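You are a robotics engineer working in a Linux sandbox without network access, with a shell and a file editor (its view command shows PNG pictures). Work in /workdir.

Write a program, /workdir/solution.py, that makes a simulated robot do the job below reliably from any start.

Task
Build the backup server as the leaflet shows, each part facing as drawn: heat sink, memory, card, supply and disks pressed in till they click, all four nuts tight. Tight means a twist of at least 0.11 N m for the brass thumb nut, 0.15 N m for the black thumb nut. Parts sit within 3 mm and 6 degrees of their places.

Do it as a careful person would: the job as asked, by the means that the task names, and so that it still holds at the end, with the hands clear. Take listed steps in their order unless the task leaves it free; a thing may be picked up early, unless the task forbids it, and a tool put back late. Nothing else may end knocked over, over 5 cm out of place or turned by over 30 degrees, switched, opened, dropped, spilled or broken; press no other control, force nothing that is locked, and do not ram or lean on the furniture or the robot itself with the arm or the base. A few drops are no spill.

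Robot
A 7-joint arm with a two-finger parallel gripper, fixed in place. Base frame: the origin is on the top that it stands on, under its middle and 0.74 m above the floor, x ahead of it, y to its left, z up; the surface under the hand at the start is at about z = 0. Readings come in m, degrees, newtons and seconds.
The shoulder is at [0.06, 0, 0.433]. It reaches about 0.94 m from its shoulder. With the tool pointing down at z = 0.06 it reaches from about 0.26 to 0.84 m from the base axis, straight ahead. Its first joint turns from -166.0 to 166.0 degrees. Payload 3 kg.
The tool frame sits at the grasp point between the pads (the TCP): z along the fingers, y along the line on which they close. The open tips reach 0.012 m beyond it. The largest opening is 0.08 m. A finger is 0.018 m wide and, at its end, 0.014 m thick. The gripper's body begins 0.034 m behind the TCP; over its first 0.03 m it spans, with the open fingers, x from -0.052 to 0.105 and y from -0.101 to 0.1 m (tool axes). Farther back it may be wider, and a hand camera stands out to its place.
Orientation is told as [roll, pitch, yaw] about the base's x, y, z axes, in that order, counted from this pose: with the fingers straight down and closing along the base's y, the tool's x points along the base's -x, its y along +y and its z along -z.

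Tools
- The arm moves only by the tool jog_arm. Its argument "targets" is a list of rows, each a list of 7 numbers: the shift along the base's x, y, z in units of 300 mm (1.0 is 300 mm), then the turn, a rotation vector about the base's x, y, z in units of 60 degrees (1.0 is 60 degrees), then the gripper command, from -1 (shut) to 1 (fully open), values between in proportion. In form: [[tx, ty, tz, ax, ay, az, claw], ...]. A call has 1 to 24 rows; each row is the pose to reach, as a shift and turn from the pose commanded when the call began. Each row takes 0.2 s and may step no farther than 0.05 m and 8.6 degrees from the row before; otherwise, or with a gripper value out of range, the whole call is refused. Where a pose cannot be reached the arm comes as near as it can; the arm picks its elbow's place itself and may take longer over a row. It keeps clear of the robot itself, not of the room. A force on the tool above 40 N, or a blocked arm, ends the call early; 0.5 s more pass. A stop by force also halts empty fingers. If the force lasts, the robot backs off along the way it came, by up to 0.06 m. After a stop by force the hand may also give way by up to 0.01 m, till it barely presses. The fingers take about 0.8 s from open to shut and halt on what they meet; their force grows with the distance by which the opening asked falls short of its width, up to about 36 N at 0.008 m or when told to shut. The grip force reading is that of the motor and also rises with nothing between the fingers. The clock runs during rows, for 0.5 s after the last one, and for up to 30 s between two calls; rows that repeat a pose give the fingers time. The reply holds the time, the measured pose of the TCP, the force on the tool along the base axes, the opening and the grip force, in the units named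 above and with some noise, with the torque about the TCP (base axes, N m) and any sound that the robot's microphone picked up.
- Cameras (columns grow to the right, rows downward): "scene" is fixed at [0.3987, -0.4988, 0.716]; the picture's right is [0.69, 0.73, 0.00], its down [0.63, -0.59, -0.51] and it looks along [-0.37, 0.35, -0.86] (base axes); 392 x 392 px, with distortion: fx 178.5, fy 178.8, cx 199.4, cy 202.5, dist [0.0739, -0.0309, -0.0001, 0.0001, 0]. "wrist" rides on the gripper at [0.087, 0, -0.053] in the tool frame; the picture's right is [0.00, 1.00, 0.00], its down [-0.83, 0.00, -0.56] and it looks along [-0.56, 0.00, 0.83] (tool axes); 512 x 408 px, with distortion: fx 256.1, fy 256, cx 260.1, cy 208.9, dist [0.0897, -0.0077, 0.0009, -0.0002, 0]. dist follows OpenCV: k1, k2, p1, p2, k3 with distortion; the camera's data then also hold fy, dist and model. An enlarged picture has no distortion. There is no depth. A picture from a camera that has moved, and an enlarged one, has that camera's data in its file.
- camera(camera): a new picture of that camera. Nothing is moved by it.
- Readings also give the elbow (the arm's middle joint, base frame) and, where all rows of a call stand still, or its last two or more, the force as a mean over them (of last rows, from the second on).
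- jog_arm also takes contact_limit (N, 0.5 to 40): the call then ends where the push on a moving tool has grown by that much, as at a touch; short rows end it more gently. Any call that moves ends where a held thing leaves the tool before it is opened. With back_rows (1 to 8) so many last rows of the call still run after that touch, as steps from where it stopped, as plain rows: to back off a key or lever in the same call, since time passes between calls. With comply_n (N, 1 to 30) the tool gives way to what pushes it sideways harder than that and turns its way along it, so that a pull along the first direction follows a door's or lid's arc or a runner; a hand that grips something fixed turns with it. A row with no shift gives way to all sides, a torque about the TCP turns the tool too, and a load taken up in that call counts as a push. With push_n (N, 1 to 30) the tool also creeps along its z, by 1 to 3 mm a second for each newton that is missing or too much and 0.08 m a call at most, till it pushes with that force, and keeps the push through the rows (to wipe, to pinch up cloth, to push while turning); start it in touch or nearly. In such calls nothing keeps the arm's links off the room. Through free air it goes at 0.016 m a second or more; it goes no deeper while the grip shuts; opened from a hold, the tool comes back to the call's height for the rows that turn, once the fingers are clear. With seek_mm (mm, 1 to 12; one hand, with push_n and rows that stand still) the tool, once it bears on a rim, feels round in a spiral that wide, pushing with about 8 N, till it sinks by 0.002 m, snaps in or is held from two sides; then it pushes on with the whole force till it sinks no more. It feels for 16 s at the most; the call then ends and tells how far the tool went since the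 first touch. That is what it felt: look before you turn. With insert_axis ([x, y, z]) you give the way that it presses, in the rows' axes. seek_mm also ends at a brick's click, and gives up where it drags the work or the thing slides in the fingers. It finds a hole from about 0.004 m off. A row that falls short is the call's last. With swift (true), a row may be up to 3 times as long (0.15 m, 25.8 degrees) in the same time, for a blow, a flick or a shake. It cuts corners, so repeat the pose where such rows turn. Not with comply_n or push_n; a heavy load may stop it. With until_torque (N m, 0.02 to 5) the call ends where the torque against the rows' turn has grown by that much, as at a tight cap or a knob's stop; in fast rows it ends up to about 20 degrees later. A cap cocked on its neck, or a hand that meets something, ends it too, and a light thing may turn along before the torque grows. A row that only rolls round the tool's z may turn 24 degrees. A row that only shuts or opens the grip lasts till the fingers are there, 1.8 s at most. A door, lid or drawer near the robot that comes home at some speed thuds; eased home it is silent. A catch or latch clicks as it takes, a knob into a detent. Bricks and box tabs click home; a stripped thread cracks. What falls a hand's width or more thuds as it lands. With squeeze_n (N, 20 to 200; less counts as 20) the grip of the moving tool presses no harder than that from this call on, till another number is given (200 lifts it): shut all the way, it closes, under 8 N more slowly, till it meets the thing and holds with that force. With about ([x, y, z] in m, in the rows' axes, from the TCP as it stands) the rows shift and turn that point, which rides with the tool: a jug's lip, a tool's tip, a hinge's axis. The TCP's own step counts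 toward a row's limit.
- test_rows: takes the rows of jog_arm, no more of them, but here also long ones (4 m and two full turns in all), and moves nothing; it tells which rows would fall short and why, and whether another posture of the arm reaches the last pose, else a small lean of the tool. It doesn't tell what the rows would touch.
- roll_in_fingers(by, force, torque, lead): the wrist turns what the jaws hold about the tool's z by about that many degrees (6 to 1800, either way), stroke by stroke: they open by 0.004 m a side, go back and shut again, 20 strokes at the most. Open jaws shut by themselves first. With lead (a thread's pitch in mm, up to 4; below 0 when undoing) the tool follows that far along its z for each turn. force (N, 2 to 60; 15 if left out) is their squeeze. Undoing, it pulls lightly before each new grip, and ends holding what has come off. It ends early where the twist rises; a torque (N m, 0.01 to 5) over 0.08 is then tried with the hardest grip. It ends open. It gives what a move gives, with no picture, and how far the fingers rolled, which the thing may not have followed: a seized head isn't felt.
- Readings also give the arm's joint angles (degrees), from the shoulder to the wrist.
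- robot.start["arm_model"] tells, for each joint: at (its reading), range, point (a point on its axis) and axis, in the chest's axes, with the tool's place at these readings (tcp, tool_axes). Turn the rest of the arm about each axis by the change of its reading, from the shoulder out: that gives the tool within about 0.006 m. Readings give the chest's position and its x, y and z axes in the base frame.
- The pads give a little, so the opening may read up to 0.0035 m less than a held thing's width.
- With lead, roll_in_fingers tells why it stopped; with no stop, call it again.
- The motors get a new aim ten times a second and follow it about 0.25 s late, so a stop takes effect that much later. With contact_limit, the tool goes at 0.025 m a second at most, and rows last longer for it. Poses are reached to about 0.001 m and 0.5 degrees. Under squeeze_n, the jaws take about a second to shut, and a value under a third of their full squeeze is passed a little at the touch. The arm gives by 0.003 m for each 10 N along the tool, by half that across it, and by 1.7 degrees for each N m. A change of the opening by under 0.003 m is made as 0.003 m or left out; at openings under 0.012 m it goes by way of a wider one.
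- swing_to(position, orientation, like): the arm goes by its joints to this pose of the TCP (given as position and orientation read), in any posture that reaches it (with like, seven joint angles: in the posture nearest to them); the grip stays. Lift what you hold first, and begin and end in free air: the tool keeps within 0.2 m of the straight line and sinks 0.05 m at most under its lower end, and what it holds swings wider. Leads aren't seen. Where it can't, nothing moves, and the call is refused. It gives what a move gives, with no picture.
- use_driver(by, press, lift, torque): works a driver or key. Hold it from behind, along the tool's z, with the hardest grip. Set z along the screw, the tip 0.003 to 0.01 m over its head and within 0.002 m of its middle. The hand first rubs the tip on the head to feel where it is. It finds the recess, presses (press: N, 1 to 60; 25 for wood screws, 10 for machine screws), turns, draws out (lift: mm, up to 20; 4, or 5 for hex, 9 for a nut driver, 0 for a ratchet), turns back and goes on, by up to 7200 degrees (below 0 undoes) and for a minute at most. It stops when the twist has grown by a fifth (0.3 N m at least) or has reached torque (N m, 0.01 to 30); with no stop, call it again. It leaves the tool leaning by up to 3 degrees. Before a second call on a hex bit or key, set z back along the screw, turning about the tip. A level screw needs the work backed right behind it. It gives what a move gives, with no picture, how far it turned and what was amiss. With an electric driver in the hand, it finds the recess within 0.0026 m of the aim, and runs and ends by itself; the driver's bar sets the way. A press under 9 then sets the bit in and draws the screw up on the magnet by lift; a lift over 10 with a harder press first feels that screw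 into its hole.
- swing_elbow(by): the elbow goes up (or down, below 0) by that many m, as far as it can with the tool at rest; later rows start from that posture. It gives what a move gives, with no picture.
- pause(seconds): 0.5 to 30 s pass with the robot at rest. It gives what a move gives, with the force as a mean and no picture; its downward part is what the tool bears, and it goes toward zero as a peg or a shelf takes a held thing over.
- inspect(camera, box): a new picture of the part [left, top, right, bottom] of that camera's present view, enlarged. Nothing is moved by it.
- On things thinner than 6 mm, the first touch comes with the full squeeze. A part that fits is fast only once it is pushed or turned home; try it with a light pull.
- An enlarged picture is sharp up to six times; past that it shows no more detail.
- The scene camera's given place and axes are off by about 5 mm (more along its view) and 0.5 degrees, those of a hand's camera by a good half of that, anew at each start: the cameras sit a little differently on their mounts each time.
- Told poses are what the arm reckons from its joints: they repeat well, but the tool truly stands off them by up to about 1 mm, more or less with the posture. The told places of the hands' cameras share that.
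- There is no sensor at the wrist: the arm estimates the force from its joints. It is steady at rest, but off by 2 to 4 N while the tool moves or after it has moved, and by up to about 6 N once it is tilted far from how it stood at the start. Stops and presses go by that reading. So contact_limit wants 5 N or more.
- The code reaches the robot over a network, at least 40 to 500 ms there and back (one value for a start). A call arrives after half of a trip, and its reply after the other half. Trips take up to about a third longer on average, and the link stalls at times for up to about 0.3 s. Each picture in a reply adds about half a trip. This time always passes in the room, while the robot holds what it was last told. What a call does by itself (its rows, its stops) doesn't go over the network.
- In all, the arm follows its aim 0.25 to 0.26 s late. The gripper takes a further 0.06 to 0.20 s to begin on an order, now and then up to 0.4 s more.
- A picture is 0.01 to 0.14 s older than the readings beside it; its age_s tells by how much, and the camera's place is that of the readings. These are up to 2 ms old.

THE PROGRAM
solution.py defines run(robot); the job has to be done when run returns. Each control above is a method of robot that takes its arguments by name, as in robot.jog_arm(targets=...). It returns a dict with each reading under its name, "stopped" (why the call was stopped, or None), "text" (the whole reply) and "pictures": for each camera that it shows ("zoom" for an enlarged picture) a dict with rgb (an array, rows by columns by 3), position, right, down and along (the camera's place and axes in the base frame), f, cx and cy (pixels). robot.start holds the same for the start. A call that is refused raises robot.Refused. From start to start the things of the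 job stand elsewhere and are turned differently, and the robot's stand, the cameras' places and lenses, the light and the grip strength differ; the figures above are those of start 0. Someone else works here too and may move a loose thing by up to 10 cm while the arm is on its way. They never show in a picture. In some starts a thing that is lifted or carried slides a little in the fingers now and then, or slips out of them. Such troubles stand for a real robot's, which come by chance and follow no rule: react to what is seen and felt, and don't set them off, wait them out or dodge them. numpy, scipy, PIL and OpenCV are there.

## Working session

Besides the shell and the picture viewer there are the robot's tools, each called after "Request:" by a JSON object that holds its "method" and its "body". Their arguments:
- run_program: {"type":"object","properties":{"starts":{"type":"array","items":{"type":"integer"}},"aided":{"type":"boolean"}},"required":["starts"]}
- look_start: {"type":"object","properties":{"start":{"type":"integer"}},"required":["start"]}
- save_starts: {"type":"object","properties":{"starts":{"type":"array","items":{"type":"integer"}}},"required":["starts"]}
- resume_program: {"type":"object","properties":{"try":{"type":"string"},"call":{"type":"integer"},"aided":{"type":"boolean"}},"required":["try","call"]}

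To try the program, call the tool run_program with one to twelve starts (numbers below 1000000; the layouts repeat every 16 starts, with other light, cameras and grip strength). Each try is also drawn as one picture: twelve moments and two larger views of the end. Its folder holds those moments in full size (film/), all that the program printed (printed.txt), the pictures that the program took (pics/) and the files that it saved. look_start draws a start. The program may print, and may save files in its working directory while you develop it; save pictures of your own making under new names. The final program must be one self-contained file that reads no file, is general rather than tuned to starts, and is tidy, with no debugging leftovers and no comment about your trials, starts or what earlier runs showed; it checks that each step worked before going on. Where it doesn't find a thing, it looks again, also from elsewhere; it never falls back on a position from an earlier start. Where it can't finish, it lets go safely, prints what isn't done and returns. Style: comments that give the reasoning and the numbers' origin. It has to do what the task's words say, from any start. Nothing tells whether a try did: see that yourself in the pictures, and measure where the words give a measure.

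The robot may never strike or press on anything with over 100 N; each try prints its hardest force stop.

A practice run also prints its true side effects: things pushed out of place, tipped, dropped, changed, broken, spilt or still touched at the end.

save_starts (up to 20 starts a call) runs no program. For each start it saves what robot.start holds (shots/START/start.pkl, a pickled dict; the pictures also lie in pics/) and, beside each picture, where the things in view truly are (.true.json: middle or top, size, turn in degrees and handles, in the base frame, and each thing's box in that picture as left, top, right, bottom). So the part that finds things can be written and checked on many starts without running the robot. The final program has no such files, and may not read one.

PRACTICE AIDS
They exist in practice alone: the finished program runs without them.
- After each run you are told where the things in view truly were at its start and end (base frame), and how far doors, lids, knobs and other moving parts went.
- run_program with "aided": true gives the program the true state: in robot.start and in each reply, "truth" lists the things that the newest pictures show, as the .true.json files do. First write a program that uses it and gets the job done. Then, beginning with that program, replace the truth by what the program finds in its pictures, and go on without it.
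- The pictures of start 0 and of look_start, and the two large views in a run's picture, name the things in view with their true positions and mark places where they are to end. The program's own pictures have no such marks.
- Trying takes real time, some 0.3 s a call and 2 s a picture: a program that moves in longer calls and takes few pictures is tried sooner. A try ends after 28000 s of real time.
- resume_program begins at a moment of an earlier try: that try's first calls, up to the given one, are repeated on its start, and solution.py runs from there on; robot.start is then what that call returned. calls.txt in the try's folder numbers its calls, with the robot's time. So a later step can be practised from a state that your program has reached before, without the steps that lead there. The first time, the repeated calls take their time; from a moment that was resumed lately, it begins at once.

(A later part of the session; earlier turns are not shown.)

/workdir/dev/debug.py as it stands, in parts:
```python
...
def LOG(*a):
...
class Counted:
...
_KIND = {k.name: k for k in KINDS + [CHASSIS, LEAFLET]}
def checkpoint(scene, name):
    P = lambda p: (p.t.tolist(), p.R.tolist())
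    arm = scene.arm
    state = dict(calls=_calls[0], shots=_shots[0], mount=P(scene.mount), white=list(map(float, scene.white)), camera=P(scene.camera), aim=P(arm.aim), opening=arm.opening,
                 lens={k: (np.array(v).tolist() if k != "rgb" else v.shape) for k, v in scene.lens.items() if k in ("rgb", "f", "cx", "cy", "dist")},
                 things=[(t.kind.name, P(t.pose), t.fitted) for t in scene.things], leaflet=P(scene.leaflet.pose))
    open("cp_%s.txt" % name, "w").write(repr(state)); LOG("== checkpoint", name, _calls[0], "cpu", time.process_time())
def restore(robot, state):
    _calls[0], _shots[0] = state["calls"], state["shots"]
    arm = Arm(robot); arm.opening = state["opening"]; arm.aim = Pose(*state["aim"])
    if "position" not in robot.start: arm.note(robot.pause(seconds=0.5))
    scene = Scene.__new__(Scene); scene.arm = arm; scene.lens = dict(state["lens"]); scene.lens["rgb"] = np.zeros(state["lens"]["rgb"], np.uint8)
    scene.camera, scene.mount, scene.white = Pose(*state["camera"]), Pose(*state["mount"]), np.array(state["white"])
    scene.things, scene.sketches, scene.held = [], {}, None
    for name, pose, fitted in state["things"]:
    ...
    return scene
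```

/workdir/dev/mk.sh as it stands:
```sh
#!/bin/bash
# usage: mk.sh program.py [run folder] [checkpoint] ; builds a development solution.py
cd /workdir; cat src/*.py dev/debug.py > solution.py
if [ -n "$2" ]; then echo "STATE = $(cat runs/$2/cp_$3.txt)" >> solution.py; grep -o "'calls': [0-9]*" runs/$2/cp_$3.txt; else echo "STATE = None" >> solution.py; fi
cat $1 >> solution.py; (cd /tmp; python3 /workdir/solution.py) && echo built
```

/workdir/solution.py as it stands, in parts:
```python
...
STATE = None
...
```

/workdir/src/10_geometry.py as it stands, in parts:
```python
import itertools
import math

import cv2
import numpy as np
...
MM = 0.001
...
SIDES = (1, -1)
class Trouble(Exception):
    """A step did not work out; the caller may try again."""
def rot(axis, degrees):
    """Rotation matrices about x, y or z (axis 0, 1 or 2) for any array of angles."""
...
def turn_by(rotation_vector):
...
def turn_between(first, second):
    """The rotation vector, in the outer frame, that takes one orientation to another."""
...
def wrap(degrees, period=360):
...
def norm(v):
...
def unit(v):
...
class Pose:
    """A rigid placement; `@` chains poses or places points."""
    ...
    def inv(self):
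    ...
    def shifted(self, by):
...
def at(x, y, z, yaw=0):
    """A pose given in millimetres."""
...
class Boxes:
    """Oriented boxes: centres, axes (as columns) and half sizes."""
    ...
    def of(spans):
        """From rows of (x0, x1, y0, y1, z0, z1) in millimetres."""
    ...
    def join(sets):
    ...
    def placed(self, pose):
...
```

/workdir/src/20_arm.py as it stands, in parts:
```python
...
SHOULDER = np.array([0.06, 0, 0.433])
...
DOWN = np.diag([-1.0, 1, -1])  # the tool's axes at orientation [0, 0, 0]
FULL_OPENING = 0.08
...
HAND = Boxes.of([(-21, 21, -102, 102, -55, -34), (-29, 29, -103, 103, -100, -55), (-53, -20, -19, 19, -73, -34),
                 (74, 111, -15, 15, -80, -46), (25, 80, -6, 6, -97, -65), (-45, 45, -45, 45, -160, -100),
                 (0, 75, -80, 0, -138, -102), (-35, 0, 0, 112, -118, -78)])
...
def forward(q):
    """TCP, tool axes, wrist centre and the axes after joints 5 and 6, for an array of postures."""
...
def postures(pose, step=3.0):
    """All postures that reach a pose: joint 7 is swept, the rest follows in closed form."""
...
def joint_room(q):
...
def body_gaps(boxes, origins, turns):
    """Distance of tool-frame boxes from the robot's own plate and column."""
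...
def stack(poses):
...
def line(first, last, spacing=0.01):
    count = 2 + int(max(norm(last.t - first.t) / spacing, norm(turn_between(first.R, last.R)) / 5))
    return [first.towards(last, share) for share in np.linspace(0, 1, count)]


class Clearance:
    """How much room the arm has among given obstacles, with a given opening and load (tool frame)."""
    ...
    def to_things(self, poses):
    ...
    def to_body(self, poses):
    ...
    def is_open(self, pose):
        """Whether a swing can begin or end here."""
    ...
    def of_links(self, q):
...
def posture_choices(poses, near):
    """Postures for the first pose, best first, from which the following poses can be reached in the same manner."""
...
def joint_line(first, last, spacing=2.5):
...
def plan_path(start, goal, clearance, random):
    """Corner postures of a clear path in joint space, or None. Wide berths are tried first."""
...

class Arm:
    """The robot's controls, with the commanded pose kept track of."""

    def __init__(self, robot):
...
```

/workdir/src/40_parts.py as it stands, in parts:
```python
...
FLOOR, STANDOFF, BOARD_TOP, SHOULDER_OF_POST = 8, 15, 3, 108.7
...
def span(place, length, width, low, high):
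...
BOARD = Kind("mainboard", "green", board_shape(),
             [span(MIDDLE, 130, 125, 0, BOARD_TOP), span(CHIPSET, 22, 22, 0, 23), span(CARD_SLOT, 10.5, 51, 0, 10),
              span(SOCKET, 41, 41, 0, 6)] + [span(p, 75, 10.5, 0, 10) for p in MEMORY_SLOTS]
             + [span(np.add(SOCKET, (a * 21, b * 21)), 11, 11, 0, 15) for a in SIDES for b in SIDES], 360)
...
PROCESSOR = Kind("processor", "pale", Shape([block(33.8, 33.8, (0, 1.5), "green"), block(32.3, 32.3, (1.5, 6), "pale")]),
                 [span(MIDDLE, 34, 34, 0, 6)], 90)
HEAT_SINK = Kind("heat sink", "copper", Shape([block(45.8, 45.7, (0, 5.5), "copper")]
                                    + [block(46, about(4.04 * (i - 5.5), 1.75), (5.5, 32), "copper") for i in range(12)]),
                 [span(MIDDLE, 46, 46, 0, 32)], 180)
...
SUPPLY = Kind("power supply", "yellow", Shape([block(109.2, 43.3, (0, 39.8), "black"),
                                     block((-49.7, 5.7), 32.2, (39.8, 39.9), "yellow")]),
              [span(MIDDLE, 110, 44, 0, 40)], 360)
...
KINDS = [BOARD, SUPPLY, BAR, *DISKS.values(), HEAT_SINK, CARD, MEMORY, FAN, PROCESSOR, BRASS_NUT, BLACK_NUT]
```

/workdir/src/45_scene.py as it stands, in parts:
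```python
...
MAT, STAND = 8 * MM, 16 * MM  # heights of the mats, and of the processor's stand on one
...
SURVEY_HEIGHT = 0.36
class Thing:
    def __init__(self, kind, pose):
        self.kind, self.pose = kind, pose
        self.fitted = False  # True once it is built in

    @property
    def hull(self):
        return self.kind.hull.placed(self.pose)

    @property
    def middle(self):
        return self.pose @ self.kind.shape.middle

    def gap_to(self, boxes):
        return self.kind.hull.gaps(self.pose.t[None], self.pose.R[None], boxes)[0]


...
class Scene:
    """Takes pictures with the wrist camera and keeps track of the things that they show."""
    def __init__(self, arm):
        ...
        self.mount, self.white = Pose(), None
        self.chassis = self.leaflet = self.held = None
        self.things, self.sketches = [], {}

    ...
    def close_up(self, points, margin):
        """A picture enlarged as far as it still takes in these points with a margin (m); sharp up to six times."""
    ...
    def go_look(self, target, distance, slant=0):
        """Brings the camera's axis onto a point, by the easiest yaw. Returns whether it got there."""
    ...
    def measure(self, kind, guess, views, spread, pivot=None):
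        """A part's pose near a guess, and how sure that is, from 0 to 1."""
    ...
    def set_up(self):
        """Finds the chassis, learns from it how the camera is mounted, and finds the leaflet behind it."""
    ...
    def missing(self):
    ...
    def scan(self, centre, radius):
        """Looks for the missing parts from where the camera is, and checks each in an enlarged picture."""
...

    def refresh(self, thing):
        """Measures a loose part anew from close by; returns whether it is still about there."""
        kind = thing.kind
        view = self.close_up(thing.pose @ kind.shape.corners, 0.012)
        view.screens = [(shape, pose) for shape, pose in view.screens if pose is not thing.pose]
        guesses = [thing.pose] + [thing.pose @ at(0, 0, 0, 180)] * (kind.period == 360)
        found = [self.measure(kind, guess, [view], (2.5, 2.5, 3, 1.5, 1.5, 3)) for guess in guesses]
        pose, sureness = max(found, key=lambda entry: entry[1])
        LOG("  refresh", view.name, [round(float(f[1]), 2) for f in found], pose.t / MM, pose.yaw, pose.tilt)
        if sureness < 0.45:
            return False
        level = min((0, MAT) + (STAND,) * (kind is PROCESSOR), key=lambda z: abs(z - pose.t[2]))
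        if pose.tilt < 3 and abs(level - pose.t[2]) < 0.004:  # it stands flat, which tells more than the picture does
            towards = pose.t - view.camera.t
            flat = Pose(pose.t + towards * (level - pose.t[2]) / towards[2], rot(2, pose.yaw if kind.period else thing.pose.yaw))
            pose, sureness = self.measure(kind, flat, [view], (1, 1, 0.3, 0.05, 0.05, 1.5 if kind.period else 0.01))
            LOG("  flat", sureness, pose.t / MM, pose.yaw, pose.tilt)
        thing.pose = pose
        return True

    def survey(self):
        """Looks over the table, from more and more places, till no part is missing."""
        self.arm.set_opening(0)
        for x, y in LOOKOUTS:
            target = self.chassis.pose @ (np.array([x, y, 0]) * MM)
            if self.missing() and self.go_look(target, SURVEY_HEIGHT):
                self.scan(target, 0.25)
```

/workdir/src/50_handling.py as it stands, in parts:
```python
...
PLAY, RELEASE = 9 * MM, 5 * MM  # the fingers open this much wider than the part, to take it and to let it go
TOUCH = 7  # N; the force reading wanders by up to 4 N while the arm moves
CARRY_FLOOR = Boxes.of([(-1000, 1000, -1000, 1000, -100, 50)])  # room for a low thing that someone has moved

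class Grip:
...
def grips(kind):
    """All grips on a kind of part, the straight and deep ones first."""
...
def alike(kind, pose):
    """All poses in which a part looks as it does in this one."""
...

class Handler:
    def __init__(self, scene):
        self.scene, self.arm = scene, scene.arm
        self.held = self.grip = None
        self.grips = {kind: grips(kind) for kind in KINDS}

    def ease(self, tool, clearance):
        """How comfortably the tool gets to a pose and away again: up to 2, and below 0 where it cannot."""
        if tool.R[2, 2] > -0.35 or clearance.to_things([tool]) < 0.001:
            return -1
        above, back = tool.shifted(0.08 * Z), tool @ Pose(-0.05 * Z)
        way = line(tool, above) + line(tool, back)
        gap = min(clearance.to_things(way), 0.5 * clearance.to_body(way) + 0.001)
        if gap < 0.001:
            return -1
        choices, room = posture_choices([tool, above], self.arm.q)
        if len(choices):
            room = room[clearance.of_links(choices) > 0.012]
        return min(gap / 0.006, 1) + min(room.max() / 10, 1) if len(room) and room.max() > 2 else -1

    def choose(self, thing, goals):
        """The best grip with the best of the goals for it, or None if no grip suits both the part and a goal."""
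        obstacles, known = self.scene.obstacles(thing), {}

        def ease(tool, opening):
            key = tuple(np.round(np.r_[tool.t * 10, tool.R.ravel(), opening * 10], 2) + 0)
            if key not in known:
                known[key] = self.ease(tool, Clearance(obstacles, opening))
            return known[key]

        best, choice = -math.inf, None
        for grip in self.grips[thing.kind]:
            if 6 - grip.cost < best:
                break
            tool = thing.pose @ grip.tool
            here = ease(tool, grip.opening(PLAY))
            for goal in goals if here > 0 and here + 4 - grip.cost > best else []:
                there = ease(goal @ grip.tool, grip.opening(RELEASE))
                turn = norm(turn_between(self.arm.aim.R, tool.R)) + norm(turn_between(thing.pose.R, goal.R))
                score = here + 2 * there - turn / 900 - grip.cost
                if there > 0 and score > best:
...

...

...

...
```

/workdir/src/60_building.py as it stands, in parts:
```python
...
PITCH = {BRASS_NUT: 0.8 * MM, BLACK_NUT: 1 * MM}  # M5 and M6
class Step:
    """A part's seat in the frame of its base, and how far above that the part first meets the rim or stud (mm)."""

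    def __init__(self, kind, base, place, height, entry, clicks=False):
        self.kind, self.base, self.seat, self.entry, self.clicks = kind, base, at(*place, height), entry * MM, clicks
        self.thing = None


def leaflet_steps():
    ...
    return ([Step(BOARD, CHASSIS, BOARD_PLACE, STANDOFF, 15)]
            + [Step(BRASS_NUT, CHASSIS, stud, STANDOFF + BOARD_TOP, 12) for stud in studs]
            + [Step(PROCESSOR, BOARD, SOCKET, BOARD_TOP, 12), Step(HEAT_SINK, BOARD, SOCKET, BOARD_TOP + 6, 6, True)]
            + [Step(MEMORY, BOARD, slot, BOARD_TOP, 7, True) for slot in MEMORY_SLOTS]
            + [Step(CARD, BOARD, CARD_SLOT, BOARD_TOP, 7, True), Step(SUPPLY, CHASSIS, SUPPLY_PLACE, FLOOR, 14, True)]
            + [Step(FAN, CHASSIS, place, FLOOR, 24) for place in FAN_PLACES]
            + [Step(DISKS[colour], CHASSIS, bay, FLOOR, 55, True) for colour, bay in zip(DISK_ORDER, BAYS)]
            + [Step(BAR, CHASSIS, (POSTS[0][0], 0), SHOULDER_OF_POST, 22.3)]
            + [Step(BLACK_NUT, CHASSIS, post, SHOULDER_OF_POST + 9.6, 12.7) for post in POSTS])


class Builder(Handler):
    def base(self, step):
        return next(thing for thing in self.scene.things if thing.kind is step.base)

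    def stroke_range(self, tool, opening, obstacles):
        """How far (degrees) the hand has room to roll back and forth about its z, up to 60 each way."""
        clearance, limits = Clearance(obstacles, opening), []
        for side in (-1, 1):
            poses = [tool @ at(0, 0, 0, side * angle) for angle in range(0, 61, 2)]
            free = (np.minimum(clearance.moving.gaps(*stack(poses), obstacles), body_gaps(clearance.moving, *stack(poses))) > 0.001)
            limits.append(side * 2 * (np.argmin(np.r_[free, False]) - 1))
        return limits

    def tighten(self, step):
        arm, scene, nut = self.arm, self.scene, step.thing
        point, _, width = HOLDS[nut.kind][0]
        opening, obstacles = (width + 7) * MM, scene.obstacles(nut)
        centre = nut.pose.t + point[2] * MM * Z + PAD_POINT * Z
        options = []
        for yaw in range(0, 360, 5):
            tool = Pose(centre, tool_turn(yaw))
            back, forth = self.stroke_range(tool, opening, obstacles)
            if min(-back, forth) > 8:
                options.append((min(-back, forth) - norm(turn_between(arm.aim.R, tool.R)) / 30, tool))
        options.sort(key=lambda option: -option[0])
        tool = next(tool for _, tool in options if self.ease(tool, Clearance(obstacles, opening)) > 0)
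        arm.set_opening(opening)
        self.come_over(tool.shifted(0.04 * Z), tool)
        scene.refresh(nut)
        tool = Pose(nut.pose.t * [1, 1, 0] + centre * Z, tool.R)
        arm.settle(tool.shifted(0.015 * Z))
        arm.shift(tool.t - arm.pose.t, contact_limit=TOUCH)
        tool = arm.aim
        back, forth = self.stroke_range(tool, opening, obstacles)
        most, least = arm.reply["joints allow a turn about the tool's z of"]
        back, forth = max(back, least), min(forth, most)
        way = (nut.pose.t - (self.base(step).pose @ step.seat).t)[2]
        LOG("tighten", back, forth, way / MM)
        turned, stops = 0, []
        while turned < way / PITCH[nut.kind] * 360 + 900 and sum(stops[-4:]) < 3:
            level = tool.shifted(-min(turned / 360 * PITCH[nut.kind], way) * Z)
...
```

```bash
cd /workdir
python3 - <<'EOF'
p='src/20_arm.py'; s=open(p).read()
a=s.index('class Arm:')
s=s[:a]+'''def routes(first, last):
    """Ways for the tool round the robot from one pose to another: ever higher and wider, and turning either way."""
    offsets = [pose.t - SHOULDER for pose in (first, last)]
    bearings, radii = np.array([(math.degrees(math.atan2(v[1], v[0])), norm(v[:2])) for v in offsets]).T
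    short = wrap(Pose(R=last.R @ first.R.T).yaw)
    for lift, bulge in sorted(itertools.product((0, 0.03, 0.07, 0.12), (0, 0.04, 0.09)), key=sum):
        level = max(first.t[2], last.t[2]) + lift
        for turn in (short, short - math.copysign(360, short)):
            lean = turn_between(first.R, rot(2, -turn) @ last.R)
            yield turn, [Pose(SHOULDER * X + level * Z + rot(2, np.interp(s, (0, 1), bearings)) @ X
                              * (np.interp(s, (0, 1), radii) + bulge * math.sin(math.pi * s)),
                              rot(2, s * turn) @ turn_by(s * lean) @ first.R) for s in np.linspace(0, 1, 9)] + [last]


def through(corners, spacing):
    """Poses along the straight lines between corners, less the first."""
    return [pose for a, b in zip(corners, corners[1:]) for pose in line(a, b, spacing)[1:]]


class Arm:
    """The robot's controls, with the commanded pose kept track of."""

    def __init__(self, robot):
        self.robot = robot
        self.random = np.random.default_rng(0)
        self.opening = FULL_OPENING  # as commanded
        self.heard = ""
        self.note(robot.start)
        self.aim = self.pose

    def note(self, reply):
        self.reply = reply
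        self.pose = Pose(reply["position"], Rotation.from_euler("xyz", reply["orientation"], degrees=True).as_matrix() @ DOWN)
        self.q = np.array(reply["joint angles"])
        self.width = reply["width"]
        self.force = np.array(reply.get("mean force", reply["ft_force"]))
        self.heard += "".join(re.findall("heard:.*", reply["text"]))
        return reply

    def rows(self, poses):
        claw = 2 * self.opening / FULL_OPENING - 1
        return [[*map(float, (p.t - self.aim.t) / 0.3), *map(float, turn_between(self.aim.R, p.R) / 60), float(claw)]
                for p in poses]

    def run_rows(self, poses, **options):
        """One jog_arm call through these poses; returns why it stopped early, or None."""
        reply = self.note(self.robot.jog_arm(targets=self.rows(poses), **options))
        stopped = reply["stopped"] or ("out of reach" if "out of reach" in reply["text"] else None)
        self.aim = self.pose if stopped or "push_n" in options else poses[-1]
        return stopped

    def follow(self, corners, step=0.02, **options):
        """Goes along straight lines; returns why it stopped early, or None."""
        poses = through([self.aim] + list(corners), step) + [corners[-1]]
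        for first in range(0, len(poses), 24):
            stopped = self.run_rows(poses[first:first + 24], **options)
            if stopped:
                return stopped
        return None

    def shift(self, by, **options):
        return self.follow([self.aim.shifted(by)], **options)

    def go(self, *corners, step=0.02):
        """Moves through free air, where any stop is trouble."""
        stopped = self.follow(corners, step)
        if stopped:
            raise Trouble("the arm stopped on its way: " + stopped)

    def settle(self, goal, point=0 * Z):
        """Goes to a nearby pose, with a point of the tool's frame right on its place.

        The joints stick and slip, so the arm stops up to 1 mm off its aim; but its readings tell by how much.
        """
        aim = goal
        for gain in (0.7, 0.5, 0.5, 0.4, 0.4, 0.4):
            self.go(aim, step=0.008)
            miss = goal @ point - self.pose @ point
            LOG("    settle", miss / MM, turn_between(self.pose.R, goal.R))
            if norm(miss[:2]) < 0.55 * MM and abs(miss[2]) < 1 * MM:
                break
            aim = aim.shifted(gain * miss)

    def can_follow(self, corners):
        return "fall short" not in self.robot.test_rows(targets=self.rows(corners))["text"]

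    def set_opening(self, opening):
        self.opening = opening
        self.run_rows([self.aim] * 2)

    def swing(self, goal_q):
        """Follows the straight line in joint space, in stretches short enough for swing_to to take them directly."""
        q, stretch = joint_line(self.q, goal_q)[1:], 12
        while len(q):
            end = q[:stretch][-1]
            tcp, turn = forward(end)[:2]
            orientation = Rotation.from_matrix(turn @ DOWN).as_euler("xyz", degrees=True)
            try:
                reply = self.note(self.robot.swing_to(position=tcp.tolist(), orientation=orientation.tolist(), like=end.tolist()))
            except self.robot.Refused:
                if stretch == 1:
                    return False
                stretch //= 2
                continue
            self.aim = self.pose if reply["stopped"] else Pose(tcp, turn)
            if reply["stopped"]:
                raise Trouble("the arm stopped on its way: " + reply["stopped"])
            q = q[stretch:]
        return True

    def is_well_placed(self, last, clearance):
        """Whether the present posture, carried on to this pose, keeps the links off things and the joints off their ends."""
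        q = postures(last)
        if not len(q):
            return False
        nearest = q[np.argmin(abs(q - self.q) @ [0.3, 0.3, 0.3, 0.3, 1, 0.3, 1])][None]
        return clearance.of_links(nearest)[0] > 0.008 and joint_room(self.q) > 0.5

    def travel(self, poses, clearance):
        """Goes to the first pose through free air, in a posture that can go on through the others."""
        berth = min(0.025, clearance.to_things([self.aim, poses[0]]) - 0.002)
        failed = []
        for turn, route in routes(self.aim, poses[0]):
            way = through([self.aim] + route, 0.02)
            if failed.count(turn) < 3 and clearance.to_things(way) > berth and clearance.to_body(way) > 0.008:
                if self.can_follow(route + poses[1:]):
                    self.go(*route, step=0.04)
                    if self.is_well_placed(poses[-1], clearance):
                        return
                    break
                failed.append(turn)
        # The arm does not get there in its present manner, so it changes its posture on the way.
        LOG("swing", self.q.round(), failed)
        choices = posture_choices(poses, self.q)[0]
        if len(choices):
            choices = choices[clearance.of_links(choices) > 0.012]
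        for _ in range(4):
            if not len(choices):
                break
            goal = choices[0]
            choices = choices[abs(choices - goal)[:, 4:].max(1) > 12]
            corners = plan_path(self.q, goal, clearance, self.random)
            if corners and all(self.swing(corner) for corner in corners) and self.can_follow(poses):
                return
        raise Trouble("found no clear way to " + np.array2string(poses[0].t, precision=3))


'''
s=s.replace('''    count = 2 + int(max(norm(last.t - first.t) / spacing, norm(turn_between(first.R, last.R)) / 5))''','''    count = 2 + int(max(norm(last.t - first.t) / spacing, norm(turn_between(first.R, last.R)) / 7))''')
open(p,'w').write(s)
p='src/10_geometry.py'; s=open(p).read()
s=s.replace("import math\n","import math\nimport re\n")
open(p,'w').write(s)

p='src/45_scene.py'; s=open(p).read()
s=s.replace('''        self.fitted = False  # True once it is built in
''','''        self.fitted = False  # True once it is built in
        self.level = None  # the height of what it was set down on
''')
s=s.replace('''    def gap_to(self, boxes):''','''    @property
    def lowest(self):
        hull = self.hull
        return (hull.centres[:, 2] - (abs(hull.axes[:, 2]) * hull.halves).sum(1)).min()

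    def gap_to(self, boxes):''')
a=s.index('    def refresh('); b=s.index('    def survey(')
s=s[:a]+'''    def refresh(self, thing):
        """Measures a loose part anew from close by; returns whether it is still about there."""
        kind = thing.kind
        view = self.close_up(thing.pose @ kind.shape.corners, 0.012)
        view.screens = [(shape, pose) for shape, pose in view.screens if pose is not thing.pose]
        guesses = [thing.pose] + [thing.pose @ at(0, 0, 0, 180)] * (kind.period == 360)
        found = [self.measure(kind, guess, [view], (2.5, 2.5, 3, 2, 2, 3)) for guess in guesses]
        pose, sureness = max(found, key=lambda entry: entry[1])
        LOG("  refresh", view.name, [round(float(f[1]), 2) for f in found], pose.t / MM, pose.yaw, pose.tilt)
        if sureness < 0.45:
            return False
        thing.pose = pose
        # One picture tells distance and slant poorly. If the part may well lie flat at a known level, it does.
        up = np.argmax(abs(pose.R[2]))
        upward = pose.R[:, up] * np.sign(pose.R[2, up])
        flat = Thing(kind, Pose(pose.t, turn_by(np.degrees(np.cross(upward, Z))) @ pose.R))
        flat.pose = flat.pose.shifted(thing.middle - flat.middle)
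        levels = (0, MAT) + (STAND,) * (kind is PROCESSOR) if thing.level is None else (thing.level,)
        drop = min((level - flat.lowest for level in levels), key=abs)
        if upward[2] > math.cos(math.radians(6)) and abs(drop) < 0.006:
            sight = flat.middle - view.camera.t
            firm = np.eye(3)[up] > 0
            spread = np.r_[np.where(firm, 0.3, 1), np.where(firm, 1.5, 0.05)]
            pose, flat_sureness = self.measure(kind, flat.pose.shifted(sight * drop / sight[2]), [view], spread)
            LOG("  flat", flat_sureness, pose.t / MM, pose.yaw, pose.tilt)
            if flat_sureness > sureness - 0.1:
                thing.pose = pose
        return True

    def look_for(self, point):
        """Looks for what is missing round a point, and then all over the table."""
        self.arm.set_opening(0)
        for aside in ((0, 0, 0), (0.06, 0.07, 0), (0.06, -0.07, 0)):
            if self.missing() and self.go_look(point * [1, 1, 0] + aside, SURVEY_HEIGHT):
                self.scan(point, 0.18)
        self.survey()

'''+s[b:]
open(p,'w').write(s)

p='src/50_handling.py'; s=open(p).read()
a=s.index('class Handler')
s=s[:a]+'''class Handler:
    def __init__(self, scene):
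        self.scene, self.arm = scene, scene.arm
        self.held = self.grip = None
        self.grips = {kind: grips(kind) for kind in KINDS}
        self.bench = None  # the place that the mainboard came from: flat, free and easy to reach

    def ease(self, tool, clearance):
        """How comfortably the tool gets to a pose and away again: up to 2, and below 0 where it cannot."""
        if tool.R[2, 2] > -0.35 or clearance.to_things([tool]) < 0.001 or HAND.gaps(*stack([tool]), MAT_LEVEL)[0] < 0.002:
            return -1
        above, back = tool.shifted(0.08 * Z), tool @ Pose(-0.05 * Z)
        way = line(tool, above) + line(tool, back)
        gap = min(clearance.to_things(way), 0.5 * clearance.to_body(way) + 0.001)
        if gap < 0.001:
            return -1
        choices, room = posture_choices([tool, above], self.arm.q)
        if len(choices):
            room = room[clearance.of_links(choices) > 0.012]
        return min(gap / 0.006, 1) + min(room.max() / 10, 1) if len(room) and room.max() > 2 else -1

    def choose(self, thing, goals):
        """The best grip with the best of the goals for it, or None if no grip suits both the part and a goal."""
        ground = Boxes.of([span(thing.middle / MM, 120, 120, -50, min(thing.lowest, MAT) / MM - 0.3)])
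        obstacles, known = Boxes.join([self.scene.obstacles(thing), ground]), {}

        def ease(tool, opening):
            key = tuple(np.round(np.r_[tool.t * 10, tool.R.ravel(), opening * 10], 2) + 0)
            if key not in known:
                known[key] = self.ease(tool, Clearance(obstacles, opening))
            return known[key]

        best, choice = -math.inf, None
        for grip in self.grips[thing.kind]:
            if 6 - grip.cost < best:
                break
            tool = thing.pose @ grip.tool
            here = ease(tool, grip.opening(PLAY))
            for goal in goals if here > 0 and here + 4 - grip.cost > best else []:
                there = ease(goal @ grip.tool, grip.opening(RELEASE))
                turn = norm(turn_between(self.arm.aim.R, tool.R)) + norm(turn_between(thing.pose.R, goal.R))
                score = here + 2 * there - turn / 900 - grip.cost
                if there > 0 and score > best:
                    best, choice = score, (grip, goal)
        if choice:
            LOG("choose", thing.kind.name, best, "cost", choice[0].cost, "width", choice[0].width / MM, len(known))
        return choice

    def travelling(self):
        load = self.held and self.held.kind.hull.placed(self.grip.tool.inv)
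        return Clearance(Boxes.join([self.scene.obstacles(self.held), CARRY_FLOOR]), self.arm.opening, load)

    def way_out(self, tool):
        """The shortest way, straight up and then away from the robot, to open air."""
        clearance, outward = self.travelling(), unit((tool.t - SHOULDER) * [1, 1, 0])
        for up, out in sorted(itertools.product(np.arange(0, 0.22, 0.01), np.arange(0, 0.07, 0.01)), key=sum):
            above = tool.shifted(up * Z)
            if clearance.is_open(above.shifted(out * outward)) and clearance.to_things([above]) > 0.02:
                return above, above.shifted(out * outward)
        raise Trouble("no open air above " + np.array2string(tool.t, precision=3))

    def rise(self):
        self.arm.go(*self.way_out(self.arm.aim))

    def come_over(self, hover, *onward):
        """Travels to high above a pose and sinks to it, in a posture that can go on through further poses."""
        above, outside = self.way_out(hover)
        self.arm.travel([outside, above, hover, *onward], self.travelling())
        self.arm.go(above, hover)

    def pick(self, thing, goals):
        """Picks a part up with a grip that also suits one of the goals; returns that goal, or None if no grip does."""
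        arm, scene, kind = self.arm, self.scene, thing.kind
        for _ in range(4):
            choice = self.choose(thing, goals)
            if not choice:
                return None
            grip, goal = choice
            arm.set_opening(grip.opening(PLAY))
            planned = thing.pose @ grip.tool
            self.come_over(planned @ Pose(-0.05 * Z), planned)
            if not scene.refresh(thing):
                scene.lose(thing)
                raise Trouble("the " + kind.name + " is no longer where it was")
            tool = thing.pose @ grip.tool
            LOG("pick", kind.name, "off plan", (tool.t - planned.t) / MM, turn_between(planned.R, tool.R))
            if (norm(tool.t - planned.t) < 0.01 and norm(turn_between(planned.R, tool.R)) < 8
                    and self.ease(tool, Clearance(scene.obstacles(thing), arm.opening)) > 0):
                break
            self.rise()
        else:
            raise Trouble("the " + kind.name + " is not seen the same way twice")
        arm.settle(tool @ Pose(-0.02 * Z))
        if arm.shift(tool.t - arm.pose.t, step=0.004, contact_limit=TOUCH) and norm(tool.t - arm.pose.t) > 0.003:
            raise Trouble("the fingers met something beside the " + kind.name)
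        arm.set_opening(0)
        LOG("  gripped", arm.width / MM, (arm.pose.t - tool.t) / MM)
        if not -0.0045 < arm.width - grip.width < 0.003:  # the pads give by up to 3.5 mm
            arm.set_opening(grip.opening(PLAY))
            raise Trouble("the fingers did not close on the " + kind.name)
        if kind is BOARD and self.bench is None:
            self.bench = thing.pose
        self.held, self.grip = thing, Grip(thing.pose.inv @ arm.pose, grip.width)
        thing.level = None
        arm.go(arm.aim.shifted(0.025 * Z), step=0.006)
        self.rise()
        return goal

    def held_pose(self):
        return self.arm.pose @ self.grip.tool.inv

    def has_dropped(self):
        return self.held is not None and self.arm.width < min(self.grip.width - 0.006, self.grip.width / 2)

    def look_at_load(self):
        """Measures how the part sits in the fingers now; returns how far (m) its far corners are from where they were."""
        thing, kind = self.held, self.held.kind
        before = thing.pose = self.held_pose()
        view = self.scene.close_up(before @ kind.shape.corners, 0.015)
        firm, slid = (self.scene.measure(kind, before, [view], spread, self.grip.tool.t)
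                      for spread in ((0.8, 0.8, 0.4, 0.7, 0.7, 1.2), (3, 3, 4, 5, 5, 4)))
        pose, sureness = slid if slid[1] > firm[1] + 0.06 else firm
        LOG("  load", view.name, firm[1], slid[1], (before.inv @ pose).t / MM, turn_between(np.eye(3), (before.inv @ pose).R))
        if self.has_dropped() or sureness < 0.35:
            raise Trouble("the " + kind.name + " is not in the fingers as it was")
        thing.pose = pose
        self.grip = Grip(pose.inv @ self.arm.pose, self.grip.width)
        return norm(pose @ kind.shape.corners - before @ kind.shape.corners).max()

    def lower(self, goal, beyond):
        """Lowers the held part till it touches or is a little beyond a pose; returns how far it stays above that."""
        way = (self.held_pose().t - goal.t)[2] + beyond
        self.arm.shift(-way * Z, step=0.002 if way < 0.035 else 0.004, contact_limit=TOUCH)
        if self.has_dropped():
            raise Trouble("the " + self.held.kind.name + " slipped out")
        LOG("  lowered", (self.held_pose().t - goal.t) / MM, self.arm.force)
        return (self.held_pose().t - goal.t)[2]

    def release(self):
        """Lets go and draws the hand back to where the camera sees the part."""
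        self.held.pose = self.held_pose()
        self.arm.set_opening(self.grip.opening(RELEASE))
        self.held = None
        self.arm.go(self.arm.aim @ Pose(-0.02 * Z), step=0.005)
        self.arm.go(self.arm.aim @ Pose(-0.03 * Z))

    def set_down(self, goal):
        thing, tool = self.held, goal @ self.grip.tool
        self.come_over(tool.shifted(0.02 * Z), tool)
        self.look_at_load()
        self.arm.settle((goal @ self.grip.tool).shifted(0.012 * Z))
        self.lower(goal, 0.004)
        self.release()
        thing.level = Thing(thing.kind, goal).lowest
        self.rise()

    def stopovers(self, thing):
        """Lists of poses to set a part down in, for a better grip: upright first, then as it lies but in the open."""
        kind, scene = thing.kind, self.scene
        # A nut is so short that the hand, turned on its side, only clears the table if the nut is set on something tall.
        tops = [other.pose @ (other.kind.shape.high * Z) for other in scene.things
                if other.kind in (SUPPLY, HEAT_SINK) and other is not thing and other.pose.tilt < 8 and not kind.period]
        spots = [] if self.bench is None else [self.bench.t]
        for turn, points in ((np.eye(3), spots + tops), (thing.pose.R, spots)):
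            for point in points:
                poses = []
                for yaw in range(0, 360, 15):
                    resting = Thing(kind, Pose(R=rot(2, yaw) @ turn))
                    poses.append(resting.pose.shifted(point - [*resting.middle[:2], resting.lowest]))
                if norm(thing.middle - poses[0] @ kind.shape.middle) > 0.005:
                    yield poses

    def fetch(self, thing, goals):
        """Gets a part into the fingers in a grip that suits one of the goals, setting it down in between if need be."""
        for _ in range(4):
            goal = self.pick(thing, goals)
            if goal:
                return goal
            stopover = next(filter(None, (self.pick(thing, poses) for poses in self.stopovers(thing))), None)
            if not stopover:
                break
            self.set_down(stopover)
        raise Trouble("no grip suits the " + thing.kind.name)


'''
s=s.replace('''CARRY_FLOOR = ''','''MAT_LEVEL = Boxes.of([(-1000, 1000, -1000, 1000, -100, MAT / MM)])
CARRY_FLOOR = ''')
open(p,'w').write(s)

p='src/45_scene.py'; s=open(p).read()
s=s.replace('''    def look_for(self, point):
        """Looks for what is missing round a point, and then all over the table."""
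        self.arm.set_opening(0)
        for aside''','''    def lose(self, thing):
        self.things.remove(thing)
        self.last_seen = thing.middle

    def find_again(self):
        """Looks for what is missing round where it was last seen, and then all over the table."""
        self.arm.set_opening(0)
        point = self.last_seen
        for aside''')
s=s.replace("self.chassis = self.leaflet = self.held = None","self.chassis = self.leaflet = self.last_seen = None")
open(p,'w').write(s)

p='src/60_building.py'; s=open(p).read()
a=s.index('class Builder')
s=s[:a]+'''class Builder(Handler):
    def base(self, step):
        return next(thing for thing in self.scene.things if thing.kind is step.base)

    def seat(self, step):
        return self.base(step).pose @ step.seat

    def look_at_base(self, step):
        """Measures the chassis or the board round a seat, and moves all that is built so far along with it."""
        base, scene = self.base(step), self.scene
        view = scene.close_up(self.seat(step).t[None], 0.045 + step.kind.shape.radius)
        pose, sureness = scene.measure(base.kind, base.pose, [view], (1.5, 1.5, 0.7, 0.2, 0.2, 0.5), step.seat.t)
        LOG("  base", view.name, sureness, ((pose @ step.seat).t - self.seat(step).t) / MM, turn_between(base.pose.R, pose.R))
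        if sureness < 0.2:
            raise Trouble("the " + base.kind.name + " is not seen where it was")
        change = pose @ base.pose.inv
        for thing in scene.things:
            if thing.fitted:
                thing.pose = change @ thing.pose

    def press(self, step):
        """Pushes the held part in, ever harder, till it clicks."""
        arm = self.arm
        for push in (14, 22, 30, 30):
            if "snap" in arm.heard or self.has_dropped():
                break
            arm.run_rows([arm.aim] * 6, push_n=push, insert_axis=[0, 0, -1])
            LOG("  pushed", push, (self.held_pose().t - self.seat(step).t) / MM, arm.force, arm.heard)
        arm.go(arm.pose.shifted(0.0005 * Z))
        return "snap" in arm.heard

    def insert(self, step, facing):
        """Lines the held part up over its seat and puts it in; returns whether it went home."""
        arm = self.arm
        self.look_at_load()
        self.look_at_base(step)
        goal = self.seat(step) @ facing
        arm.settle((goal @ self.grip.tool).shifted((step.entry + 0.004) * Z), self.grip.tool.inv.t)
        arm.heard = ""
        short = self.lower(goal, 0.002)
        if step.clicks:
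            return short < step.slack + 0.003 and self.press(step)
        return short < step.slack + 0.002

    def put_in(self, step):
        arm, scene = self.arm, self.scene
        goals = alike(step.kind, self.seat(step))
        if self.held:
            clearance = Clearance(scene.obstacles(self.held), self.grip.opening(RELEASE))
            goal = max(goals, key=lambda goal: self.ease(goal @ self.grip.tool, clearance))
        else:
            loose = [thing for thing in scene.things if thing.kind is step.kind and not thing.fitted]
            if not loose:
                raise Trouble("the " + step.kind.name + " is not to be found")
            goal = self.fetch(max(loose, key=lambda thing: thing.pose.tilt), goals)
        thing, facing, tool = self.held, self.seat(step).inv @ goal, goal @ self.grip.tool
        hover = tool.shifted((step.entry + 0.012) * Z)
        self.come_over(hover, tool)
        for _ in range(3):
            if self.insert(step, facing):
                break
            arm.go(arm.aim.shifted((hover.t - arm.aim.t) * Z), step=0.005)
        else:
            raise Trouble("the " + step.kind.name + " does not go in")
        self.release()
        seat = self.seat(step) @ facing
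        thing.pose = seat.shifted(step.slack * Z * (step.kind in PITCH))
        view = scene.close_up(thing.pose @ step.kind.shape.corners, 0.012)
        pose, sureness = scene.measure(step.kind, thing.pose, [view], (1.2, 1.2, 0.5, 0.5, 0.5, 2))
        LOG("  seated", view.name, sureness, (thing.pose.inv @ pose).t / MM, turn_between(thing.pose.R, pose.R))
        if sureness < 0.4 or norm(pose.t - thing.pose.t) > 0.003:
            scene.lose(thing)
            raise Trouble("the " + step.kind.name + " does not sit right")
        thing.pose, thing.fitted, step.thing = pose, True, thing
        if step.kind is BOARD:
            self.look_at_base(step)
            thing.pose = pose
        self.rise()

    def stroke_room(self, nut, grip, clearance):
        """How far (degrees) the hand can turn a nut back and forth from a grip, up to 60 each way."""
        angles = np.arange(0, 61, 2)
        free = []
        for side in SIDES:
            origins, turns = stack([nut @ at(0, 0, 0, side * angle) @ grip.tool for angle in angles])
            gaps = np.minimum(clearance.moving.gaps(origins, turns, clearance.obstacles) - 0.001,
                              body_gaps(clearance.moving, origins, turns))
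            free.append(np.argmin(np.r_[gaps > 0.0005, False]) - 1)
        return 2 * min(free)

    def turning_grip(self, nut, clearance):
        """The grip on a nut that allows the longest strokes, and half their length."""
        best, choice = 0, None
        for grip in self.grips[nut.kind]:
            if 3 - grip.cost / 2 < best:
                break
            room = self.stroke_room(nut.pose, grip, clearance) if grip.tool.R[2, 2] < -0.6 else 0
            score = math.log(max(room, 1), 60) * 3 - grip.cost / 2 - norm(turn_between(self.arm.aim.R, nut.pose.R @ grip.tool.R)) / 900
            while room >= 8 and score > best:
                if all(self.ease(nut.pose @ at(0, 0, 0, side * room) @ grip.tool, clearance) > 0 for side in SIDES):
                    best, choice = score, (grip, room)
                    break
                room, score = room * 0.7, score + 3 * math.log(0.7, 60)
        if not choice:
            raise Trouble("no room to turn the " + nut.kind.name)
        LOG("turning", best, "cost", choice[0].cost, "room", choice[1])
        return choice

    def tighten(self, step):
        """Runs a nut down stroke by stroke, till it resists with well over the twist that is asked."""
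        arm, scene, nut, pitch = self.arm, self.scene, step.thing, PITCH[step.kind]
        opening = self.grips[nut.kind][0].opening(7 * MM)
        way = max((nut.pose.t - self.seat(step).t)[2], 0)
        nut.pose = Pose(nut.pose.t - way * Z, rot(2, nut.pose.yaw))
        grip, room = self.turning_grip(nut, Clearance(scene.obstacles(nut), opening))

        def tool(angle, height):
            return nut.pose @ Pose(height * Z, rot(2, angle)) @ grip.tool

        nut.pose = nut.pose.shifted(way * Z)
        arm.set_opening(opening)
        self.come_over(tool(0, 0) @ Pose(-0.05 * Z), tool(0, 0), tool(room, -way), tool(0, -way), tool(-room, -way))
        view = scene.close_up(nut.pose @ nut.kind.shape.corners, 0.012)
        nut.pose = scene.measure(nut.kind, nut.pose, [view], (1.2, 1.2, 0.5, 0.05, 0.05, 0.05))[0]
        arm.settle(tool(0, 0) @ Pose(-0.015 * Z))
        offset = arm.aim.t - arm.pose.t
        if arm.follow([tool(0, 0).shifted(offset)], step=0.004, contact_limit=TOUCH):
            raise Trouble("the fingers met something beside the " + nut.kind.name)
        turned, angle, strokes = 0, 0, []
        while turned < way / pitch * 360 + 720 and (len(strokes) < 3 or max(strokes[-3:]) > 14):
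            height = -min(turned / 360 * pitch, way)
            arm.opening = opening
            arm.go(arm.aim, *(tool(a, height) for a in np.linspace(angle, room, 5)))
            arm.set_opening(0)
            if abs(arm.width - grip.width) > 0.004:
                raise Trouble("the fingers did not close on the " + nut.kind.name)
            before = arm.pose
            stopped = arm.follow([tool(a, height - 0.0005) for a in np.linspace(room, -room, 5)], until_torque=0.28)
            strokes.append(-turn_between(before.R, arm.pose.R)[2])
            turned, angle = turned + strokes[-1], room - strokes[-1]
            LOG("   ", round(turned), round(strokes[-1]), arm.reply["wrist_torque"][2], arm.force, arm.width / MM, stopped and stopped[:40])
        arm.set_opening(opening)
        arm.go(*(tool(a, -way) for a in np.linspace(angle, 0, 3)), tool(0, -way) @ Pose(-0.05 * Z))
        nut.pose = nut.pose.shifted(-way * Z)
        view = scene.close_up(nut.pose @ nut.kind.shape.corners, 0.012)
        pose, sureness = scene.measure(nut.kind, nut.pose, [view], (0.7, 0.7, 3, 0.05, 0.05, 0.05))
        LOG("  tight", view.name, sureness, (pose.t - nut.pose.t) / MM, "turned", turned, "of", way / pitch * 360)
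        self.rise()

    def recover(self):
        """Gets the hand clear after trouble, and finds whatever has gone missing."""
        if self.has_dropped():
            self.held.pose = self.held_pose()
            self.scene.lose(self.held)
            self.held = None
        self.rise()
        if self.scene.missing() and not self.held:
            self.scene.find_again()

    def do(self, step):
        for attempt in range(5):
            try:
                if attempt:
                    self.recover()
                if not step.thing:
                    self.put_in(step)
                if step.kind in PITCH:
                    self.tighten(step)
                return
            except (Trouble, self.arm.robot.Refused) as trouble:
                print(f"{step.kind.name}: {trouble}")
                LOG("TROUBLE", _calls[0], trouble)
        raise Trouble("gave up on the " + step.kind.name)


'''
s=s.replace('''    """A part's seat in the frame of its base, and how far above that the part first meets the rim or stud (mm)."""

    def __init__(self, kind, base, place, height, entry, clicks=False):
        self.kind, self.base, self.seat, self.entry, self.clicks = kind, base, at(*place, height), entry * MM, clicks
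        self.thing = None
''','''    """A part's seat in the frame of its base. `entry` is how far above that it first meets a rim or stud, and `slack`
    how far above it a light push leaves it (mm)."""

    def __init__(self, kind, base, place, height, entry, slack=0, clicks=False):
        self.kind, self.base, self.seat = kind, base, at(*place, height)
        self.entry, self.slack, self.clicks = entry * MM, slack * MM, clicks
        self.thing = None
''')
s=s.replace("STANDOFF + BOARD_TOP, 12)","STANDOFF + BOARD_TOP, 12, 5)").replace("BOARD_TOP + 6, 6, True","BOARD_TOP + 6, 6, 2, True").replace("slot, BOARD_TOP, 7, True","slot, BOARD_TOP, 7, 8, True").replace("CARD_SLOT, BOARD_TOP, 7, True","CARD_SLOT, BOARD_TOP, 7, 7, True").replace("FLOOR, 14, True","FLOOR, 14, 2, True").replace("FLOOR, 55, True","FLOOR, 55, 8, True").replace("9.6, 12.7)","9.6, 12.7, 6)")
open(p,'w').write(s)
p='dev/debug.py'; s=open(p).read()
s=s.replace("def checkpoint(scene, name):","def checkpoint(scene, name, builder=None):")
s=s.replace("leaflet=P(scene.leaflet.pose))","leaflet=P(scene.leaflet.pose),\n                 bench=builder and builder.bench and P(builder.bench), steps=builder and [scene.things.index(s.thing) for s in builder.steps if s.thing])")
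s=s.replace("scene.things, scene.sketches, scene.held = [], {}, None","scene.things, scene.sketches, scene.last_seen = [], {}, None")
s=s.replace('''    arm = Arm(robot); arm.opening''','''    if "position" not in robot.start: robot.start = robot.pause(seconds=0.5)
    arm = Arm(robot); arm.opening''').replace('''    if "position" not in robot.start: arm.note(robot.pause(seconds=0.5))\n''','')
open(p,'w').write(s)
EOF
cat > dev/full.py <<'EOF'
STOP = 99
def run(robot):
    robot=Counted(robot)
    if STATE:
        scene=restore(robot,STATE)
    else:
        scene=Scene(Arm(robot)); scene.set_up(); scene.survey(); scene.arm.set_opening(0)
    b=Builder(scene); b.steps=leaflet_steps(); done=0
    if STATE:
        b.bench=STATE.get('bench') and Pose(*STATE['bench']); fitted=STATE.get('steps') or []; done=len(fitted)
        for step,i in zip(b.steps,fitted): step.thing=scene.things[i]
    else: checkpoint(scene,'s',b)
    for i,step in enumerate(b.steps):
        if done<=i<STOP:
            b.do(step); checkpoint(scene,str(i),b)
    print('done',_calls,_shots)
EOF
dev/mk.sh dev/full.py
```

```text
built
```

Request:
{"method": "run_program", "body": {"starts": [3,9]}}

```text
start 3: the program crashed; ended at 990 s after 516 calls; force stops 1, the hardest at 40 N; side effects: none; picture: runs/026_start3/film.png
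truly, at the start (base frame, m): server chassis middle [0.298, -0.046, 0.065], turned -90.0 degrees; mainboard middle [0.353, 0.343, 0.02], turned -89.0 degrees; processor middle [0.197, 0.369, 0.019], turned -89.0 degrees; cooling fan middle [0.275, -0.255, 0.033], turned -90.0 degrees; cooling fan middle [0.275, -0.31, 0.033], turned -90.0 degrees; clamp bar middle [0.325, -0.468, 0.013], turned -90.0 degrees; brass thumb nut middle [0.195, 0.234, 0.019], turned -89.0 degrees; brass thumb nut middle [0.197, 0.184, 0.019], turned -89.0 degrees; heat sink middle [0.199, 0.299, 0.024], turned -89.0 degrees; memory module middle [0.401, 0.204, 0.023], turned -89.0 degrees; memory module middle [0.351, 0.203, 0.023], turned -89.0 degrees; network card middle [0.286, 0.201, 0.031], turned -89.0 degrees; power supply middle [0.187, -0.298, 0.028], turned -90.0 degrees; hard disk middle [0.391, -0.275, 0.068], turned -90.0 degrees; hard disk middle [0.345, -0.275, 0.068], turned -90.0 degrees; hard disk middle [0.437, -0.275, 0.068], turned -90.0 degrees
truly, at the end (base frame, m): server chassis middle [0.297, -0.047, 0.065], turned -89.0 degrees; mainboard middle [0.262, 0.034, 0.027], turned -89.0 degrees; processor middle [0.199, 0.349, 0.017], turned -85.0 degrees; cooling fan middle [0.275, -0.255, 0.033], turned -90.0 degrees; cooling fan middle [0.275, -0.31, 0.033], turned -90.0 degrees; clamp bar middle [0.325, -0.468, 0.013], turned -90.0 degrees; brass thumb nut middle [0.212, 0.087, 0.029], turned -171.0 degrees; brass thumb nut middle [0.307, -0.018, 0.029], turned -117.0 degrees; heat sink middle [0.199, 0.299, 0.024], turned -89.0 degrees; memory module middle [0.401, 0.204, 0.023], turned -89.0 degrees; memory module middle [0.351, 0.203, 0.023], turned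 -89.0 degrees; network card middle [0.286, 0.201, 0.031], turned -89.0 degrees; power supply middle [0.187, -0.298, 0.028], turned -90.0 degrees; hard disk middle [0.391, -0.275, 0.068], turned -90.0 degrees; hard disk middle [0.345, -0.275, 0.068], turned -90.0 degrees; hard disk middle [0.437, -0.275, 0.068], turned -90.0 degrees
processor: the processor is no longer where it was
processor: the fingers did not close on the processor
processor: the processor is no longer where it was
processor: the processor is no longer where it was
processor: the processor is no longer where it was
Traceback (most recent call last):
  File "solution.py", line 1821, in run
    b.do(step); checkpoint(scene,str(i),b)
    ~~~~^^^^^^
  File "solution.py", line 1748, in do
    raise Trouble("gave up on the " + step.kind.name)
<run_path>.Trouble: gave up on the processor

start 9: the program crashed; ended at 264 s after 196 calls; force stops 0; side effects: none; picture: runs/026_start9/film.png
truly, at the start (base frame, m): server chassis middle [0.263, -0.053, 0.065], turned -89.0 degrees; mainboard middle [0.315, 0.335, 0.02], turned -90.0 degrees; cooling fan middle [0.236, -0.391, 0.033], turned -137.0 degrees; cooling fan middle [0.225, -0.31, 0.033], turned -90.0 degrees; clamp bar middle [0.275, -0.468, 0.013], turned -90.0 degrees; brass thumb nut middle [0.052, 0.321, 0.009], turned -16.0 degrees; memory module middle [0.36, 0.195, 0.023], turned -90.0 degrees; memory module middle [0.31, 0.195, 0.023], turned -90.0 degrees; network card middle [0.245, 0.195, 0.031], turned -90.0 degrees; power supply middle [0.137, -0.298, 0.028], turned -90.0 degrees; hard disk middle [0.341, -0.275, 0.068], turned -90.0 degrees; hard disk middle [0.295, -0.275, 0.068], turned -90.0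 degrees; hard disk middle [0.387, -0.275, 0.068], turned -90.0 degrees; hard disk middle [0.387, -0.38, 0.068], turned -90.0 degrees; hard disk middle [0.341, -0.38, 0.068], turned -90.0 degrees; hard disk middle [0.295, -0.38, 0.068], turned -90.0 degrees
truly, at the end (base frame, m): server chassis middle [0.263, -0.053, 0.065], turned -89.0 degrees; mainboard middle [0.228, 0.028, 0.027], turned -89.0 degrees; processor middle [0.16, 0.365, 0.019], turned -90.0 degrees; cooling fan middle [0.236, -0.391, 0.033], turned -137.0 degrees; cooling fan middle [0.225, -0.31, 0.033], turned -90.0 degrees; clamp bar middle [0.275, -0.468, 0.013], turned -90.0 degrees; brass thumb nut middle [0.155, 0.23, 0.019], turned -90.0 degrees; brass thumb nut middle [0.315, 0.337, 0.016], turned -16.0 degrees; heat sink middle [0.16, 0.295, 0.024], turned -90.0 degrees; memory module middle [0.36, 0.195, 0.023], turned -90.0 degrees; memory module middle [0.31, 0.195, 0.023], turned -90.0 degrees; network card middle [0.245, 0.195, 0.031], turned -90.0 degrees; power supply middle [0.137, -0.298, 0.028], turned -90.0 degrees; hard disk middle [0.341, -0.275, 0.068], turned -90.0 degrees; hard disk middle [0.295, -0.275, 0.068], turned -90.0 degrees; hard disk middle [0.387, -0.275, 0.068], turned -90.0 degrees
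brass thumb nut: no grip suits the brass thumb nut
Traceback (most recent call last):
  File "solution.py", line 1821, in run
    b.do(step); checkpoint(scene,str(i),b)
    ~~~~^^^^^^
  File "solution.py", line 1739, in do
    self.recover()
    ~~~~~~~~~~~~^^
  File "solution.py", line 1733, in recover
    self.scene.find_again()
    ~~~~~~~~~~~~~~~~~~~~~^^
  File "solution.py", line 1299, in find_again
    if self.missing() and self.go_look(point * [1, 1, 0] + aside, SURVEY_HEIGHT):
                                       ~~~~~~^~~~~~~~~~~
TypeError: can't multiply sequence by non-int of type 'NoneType'
```

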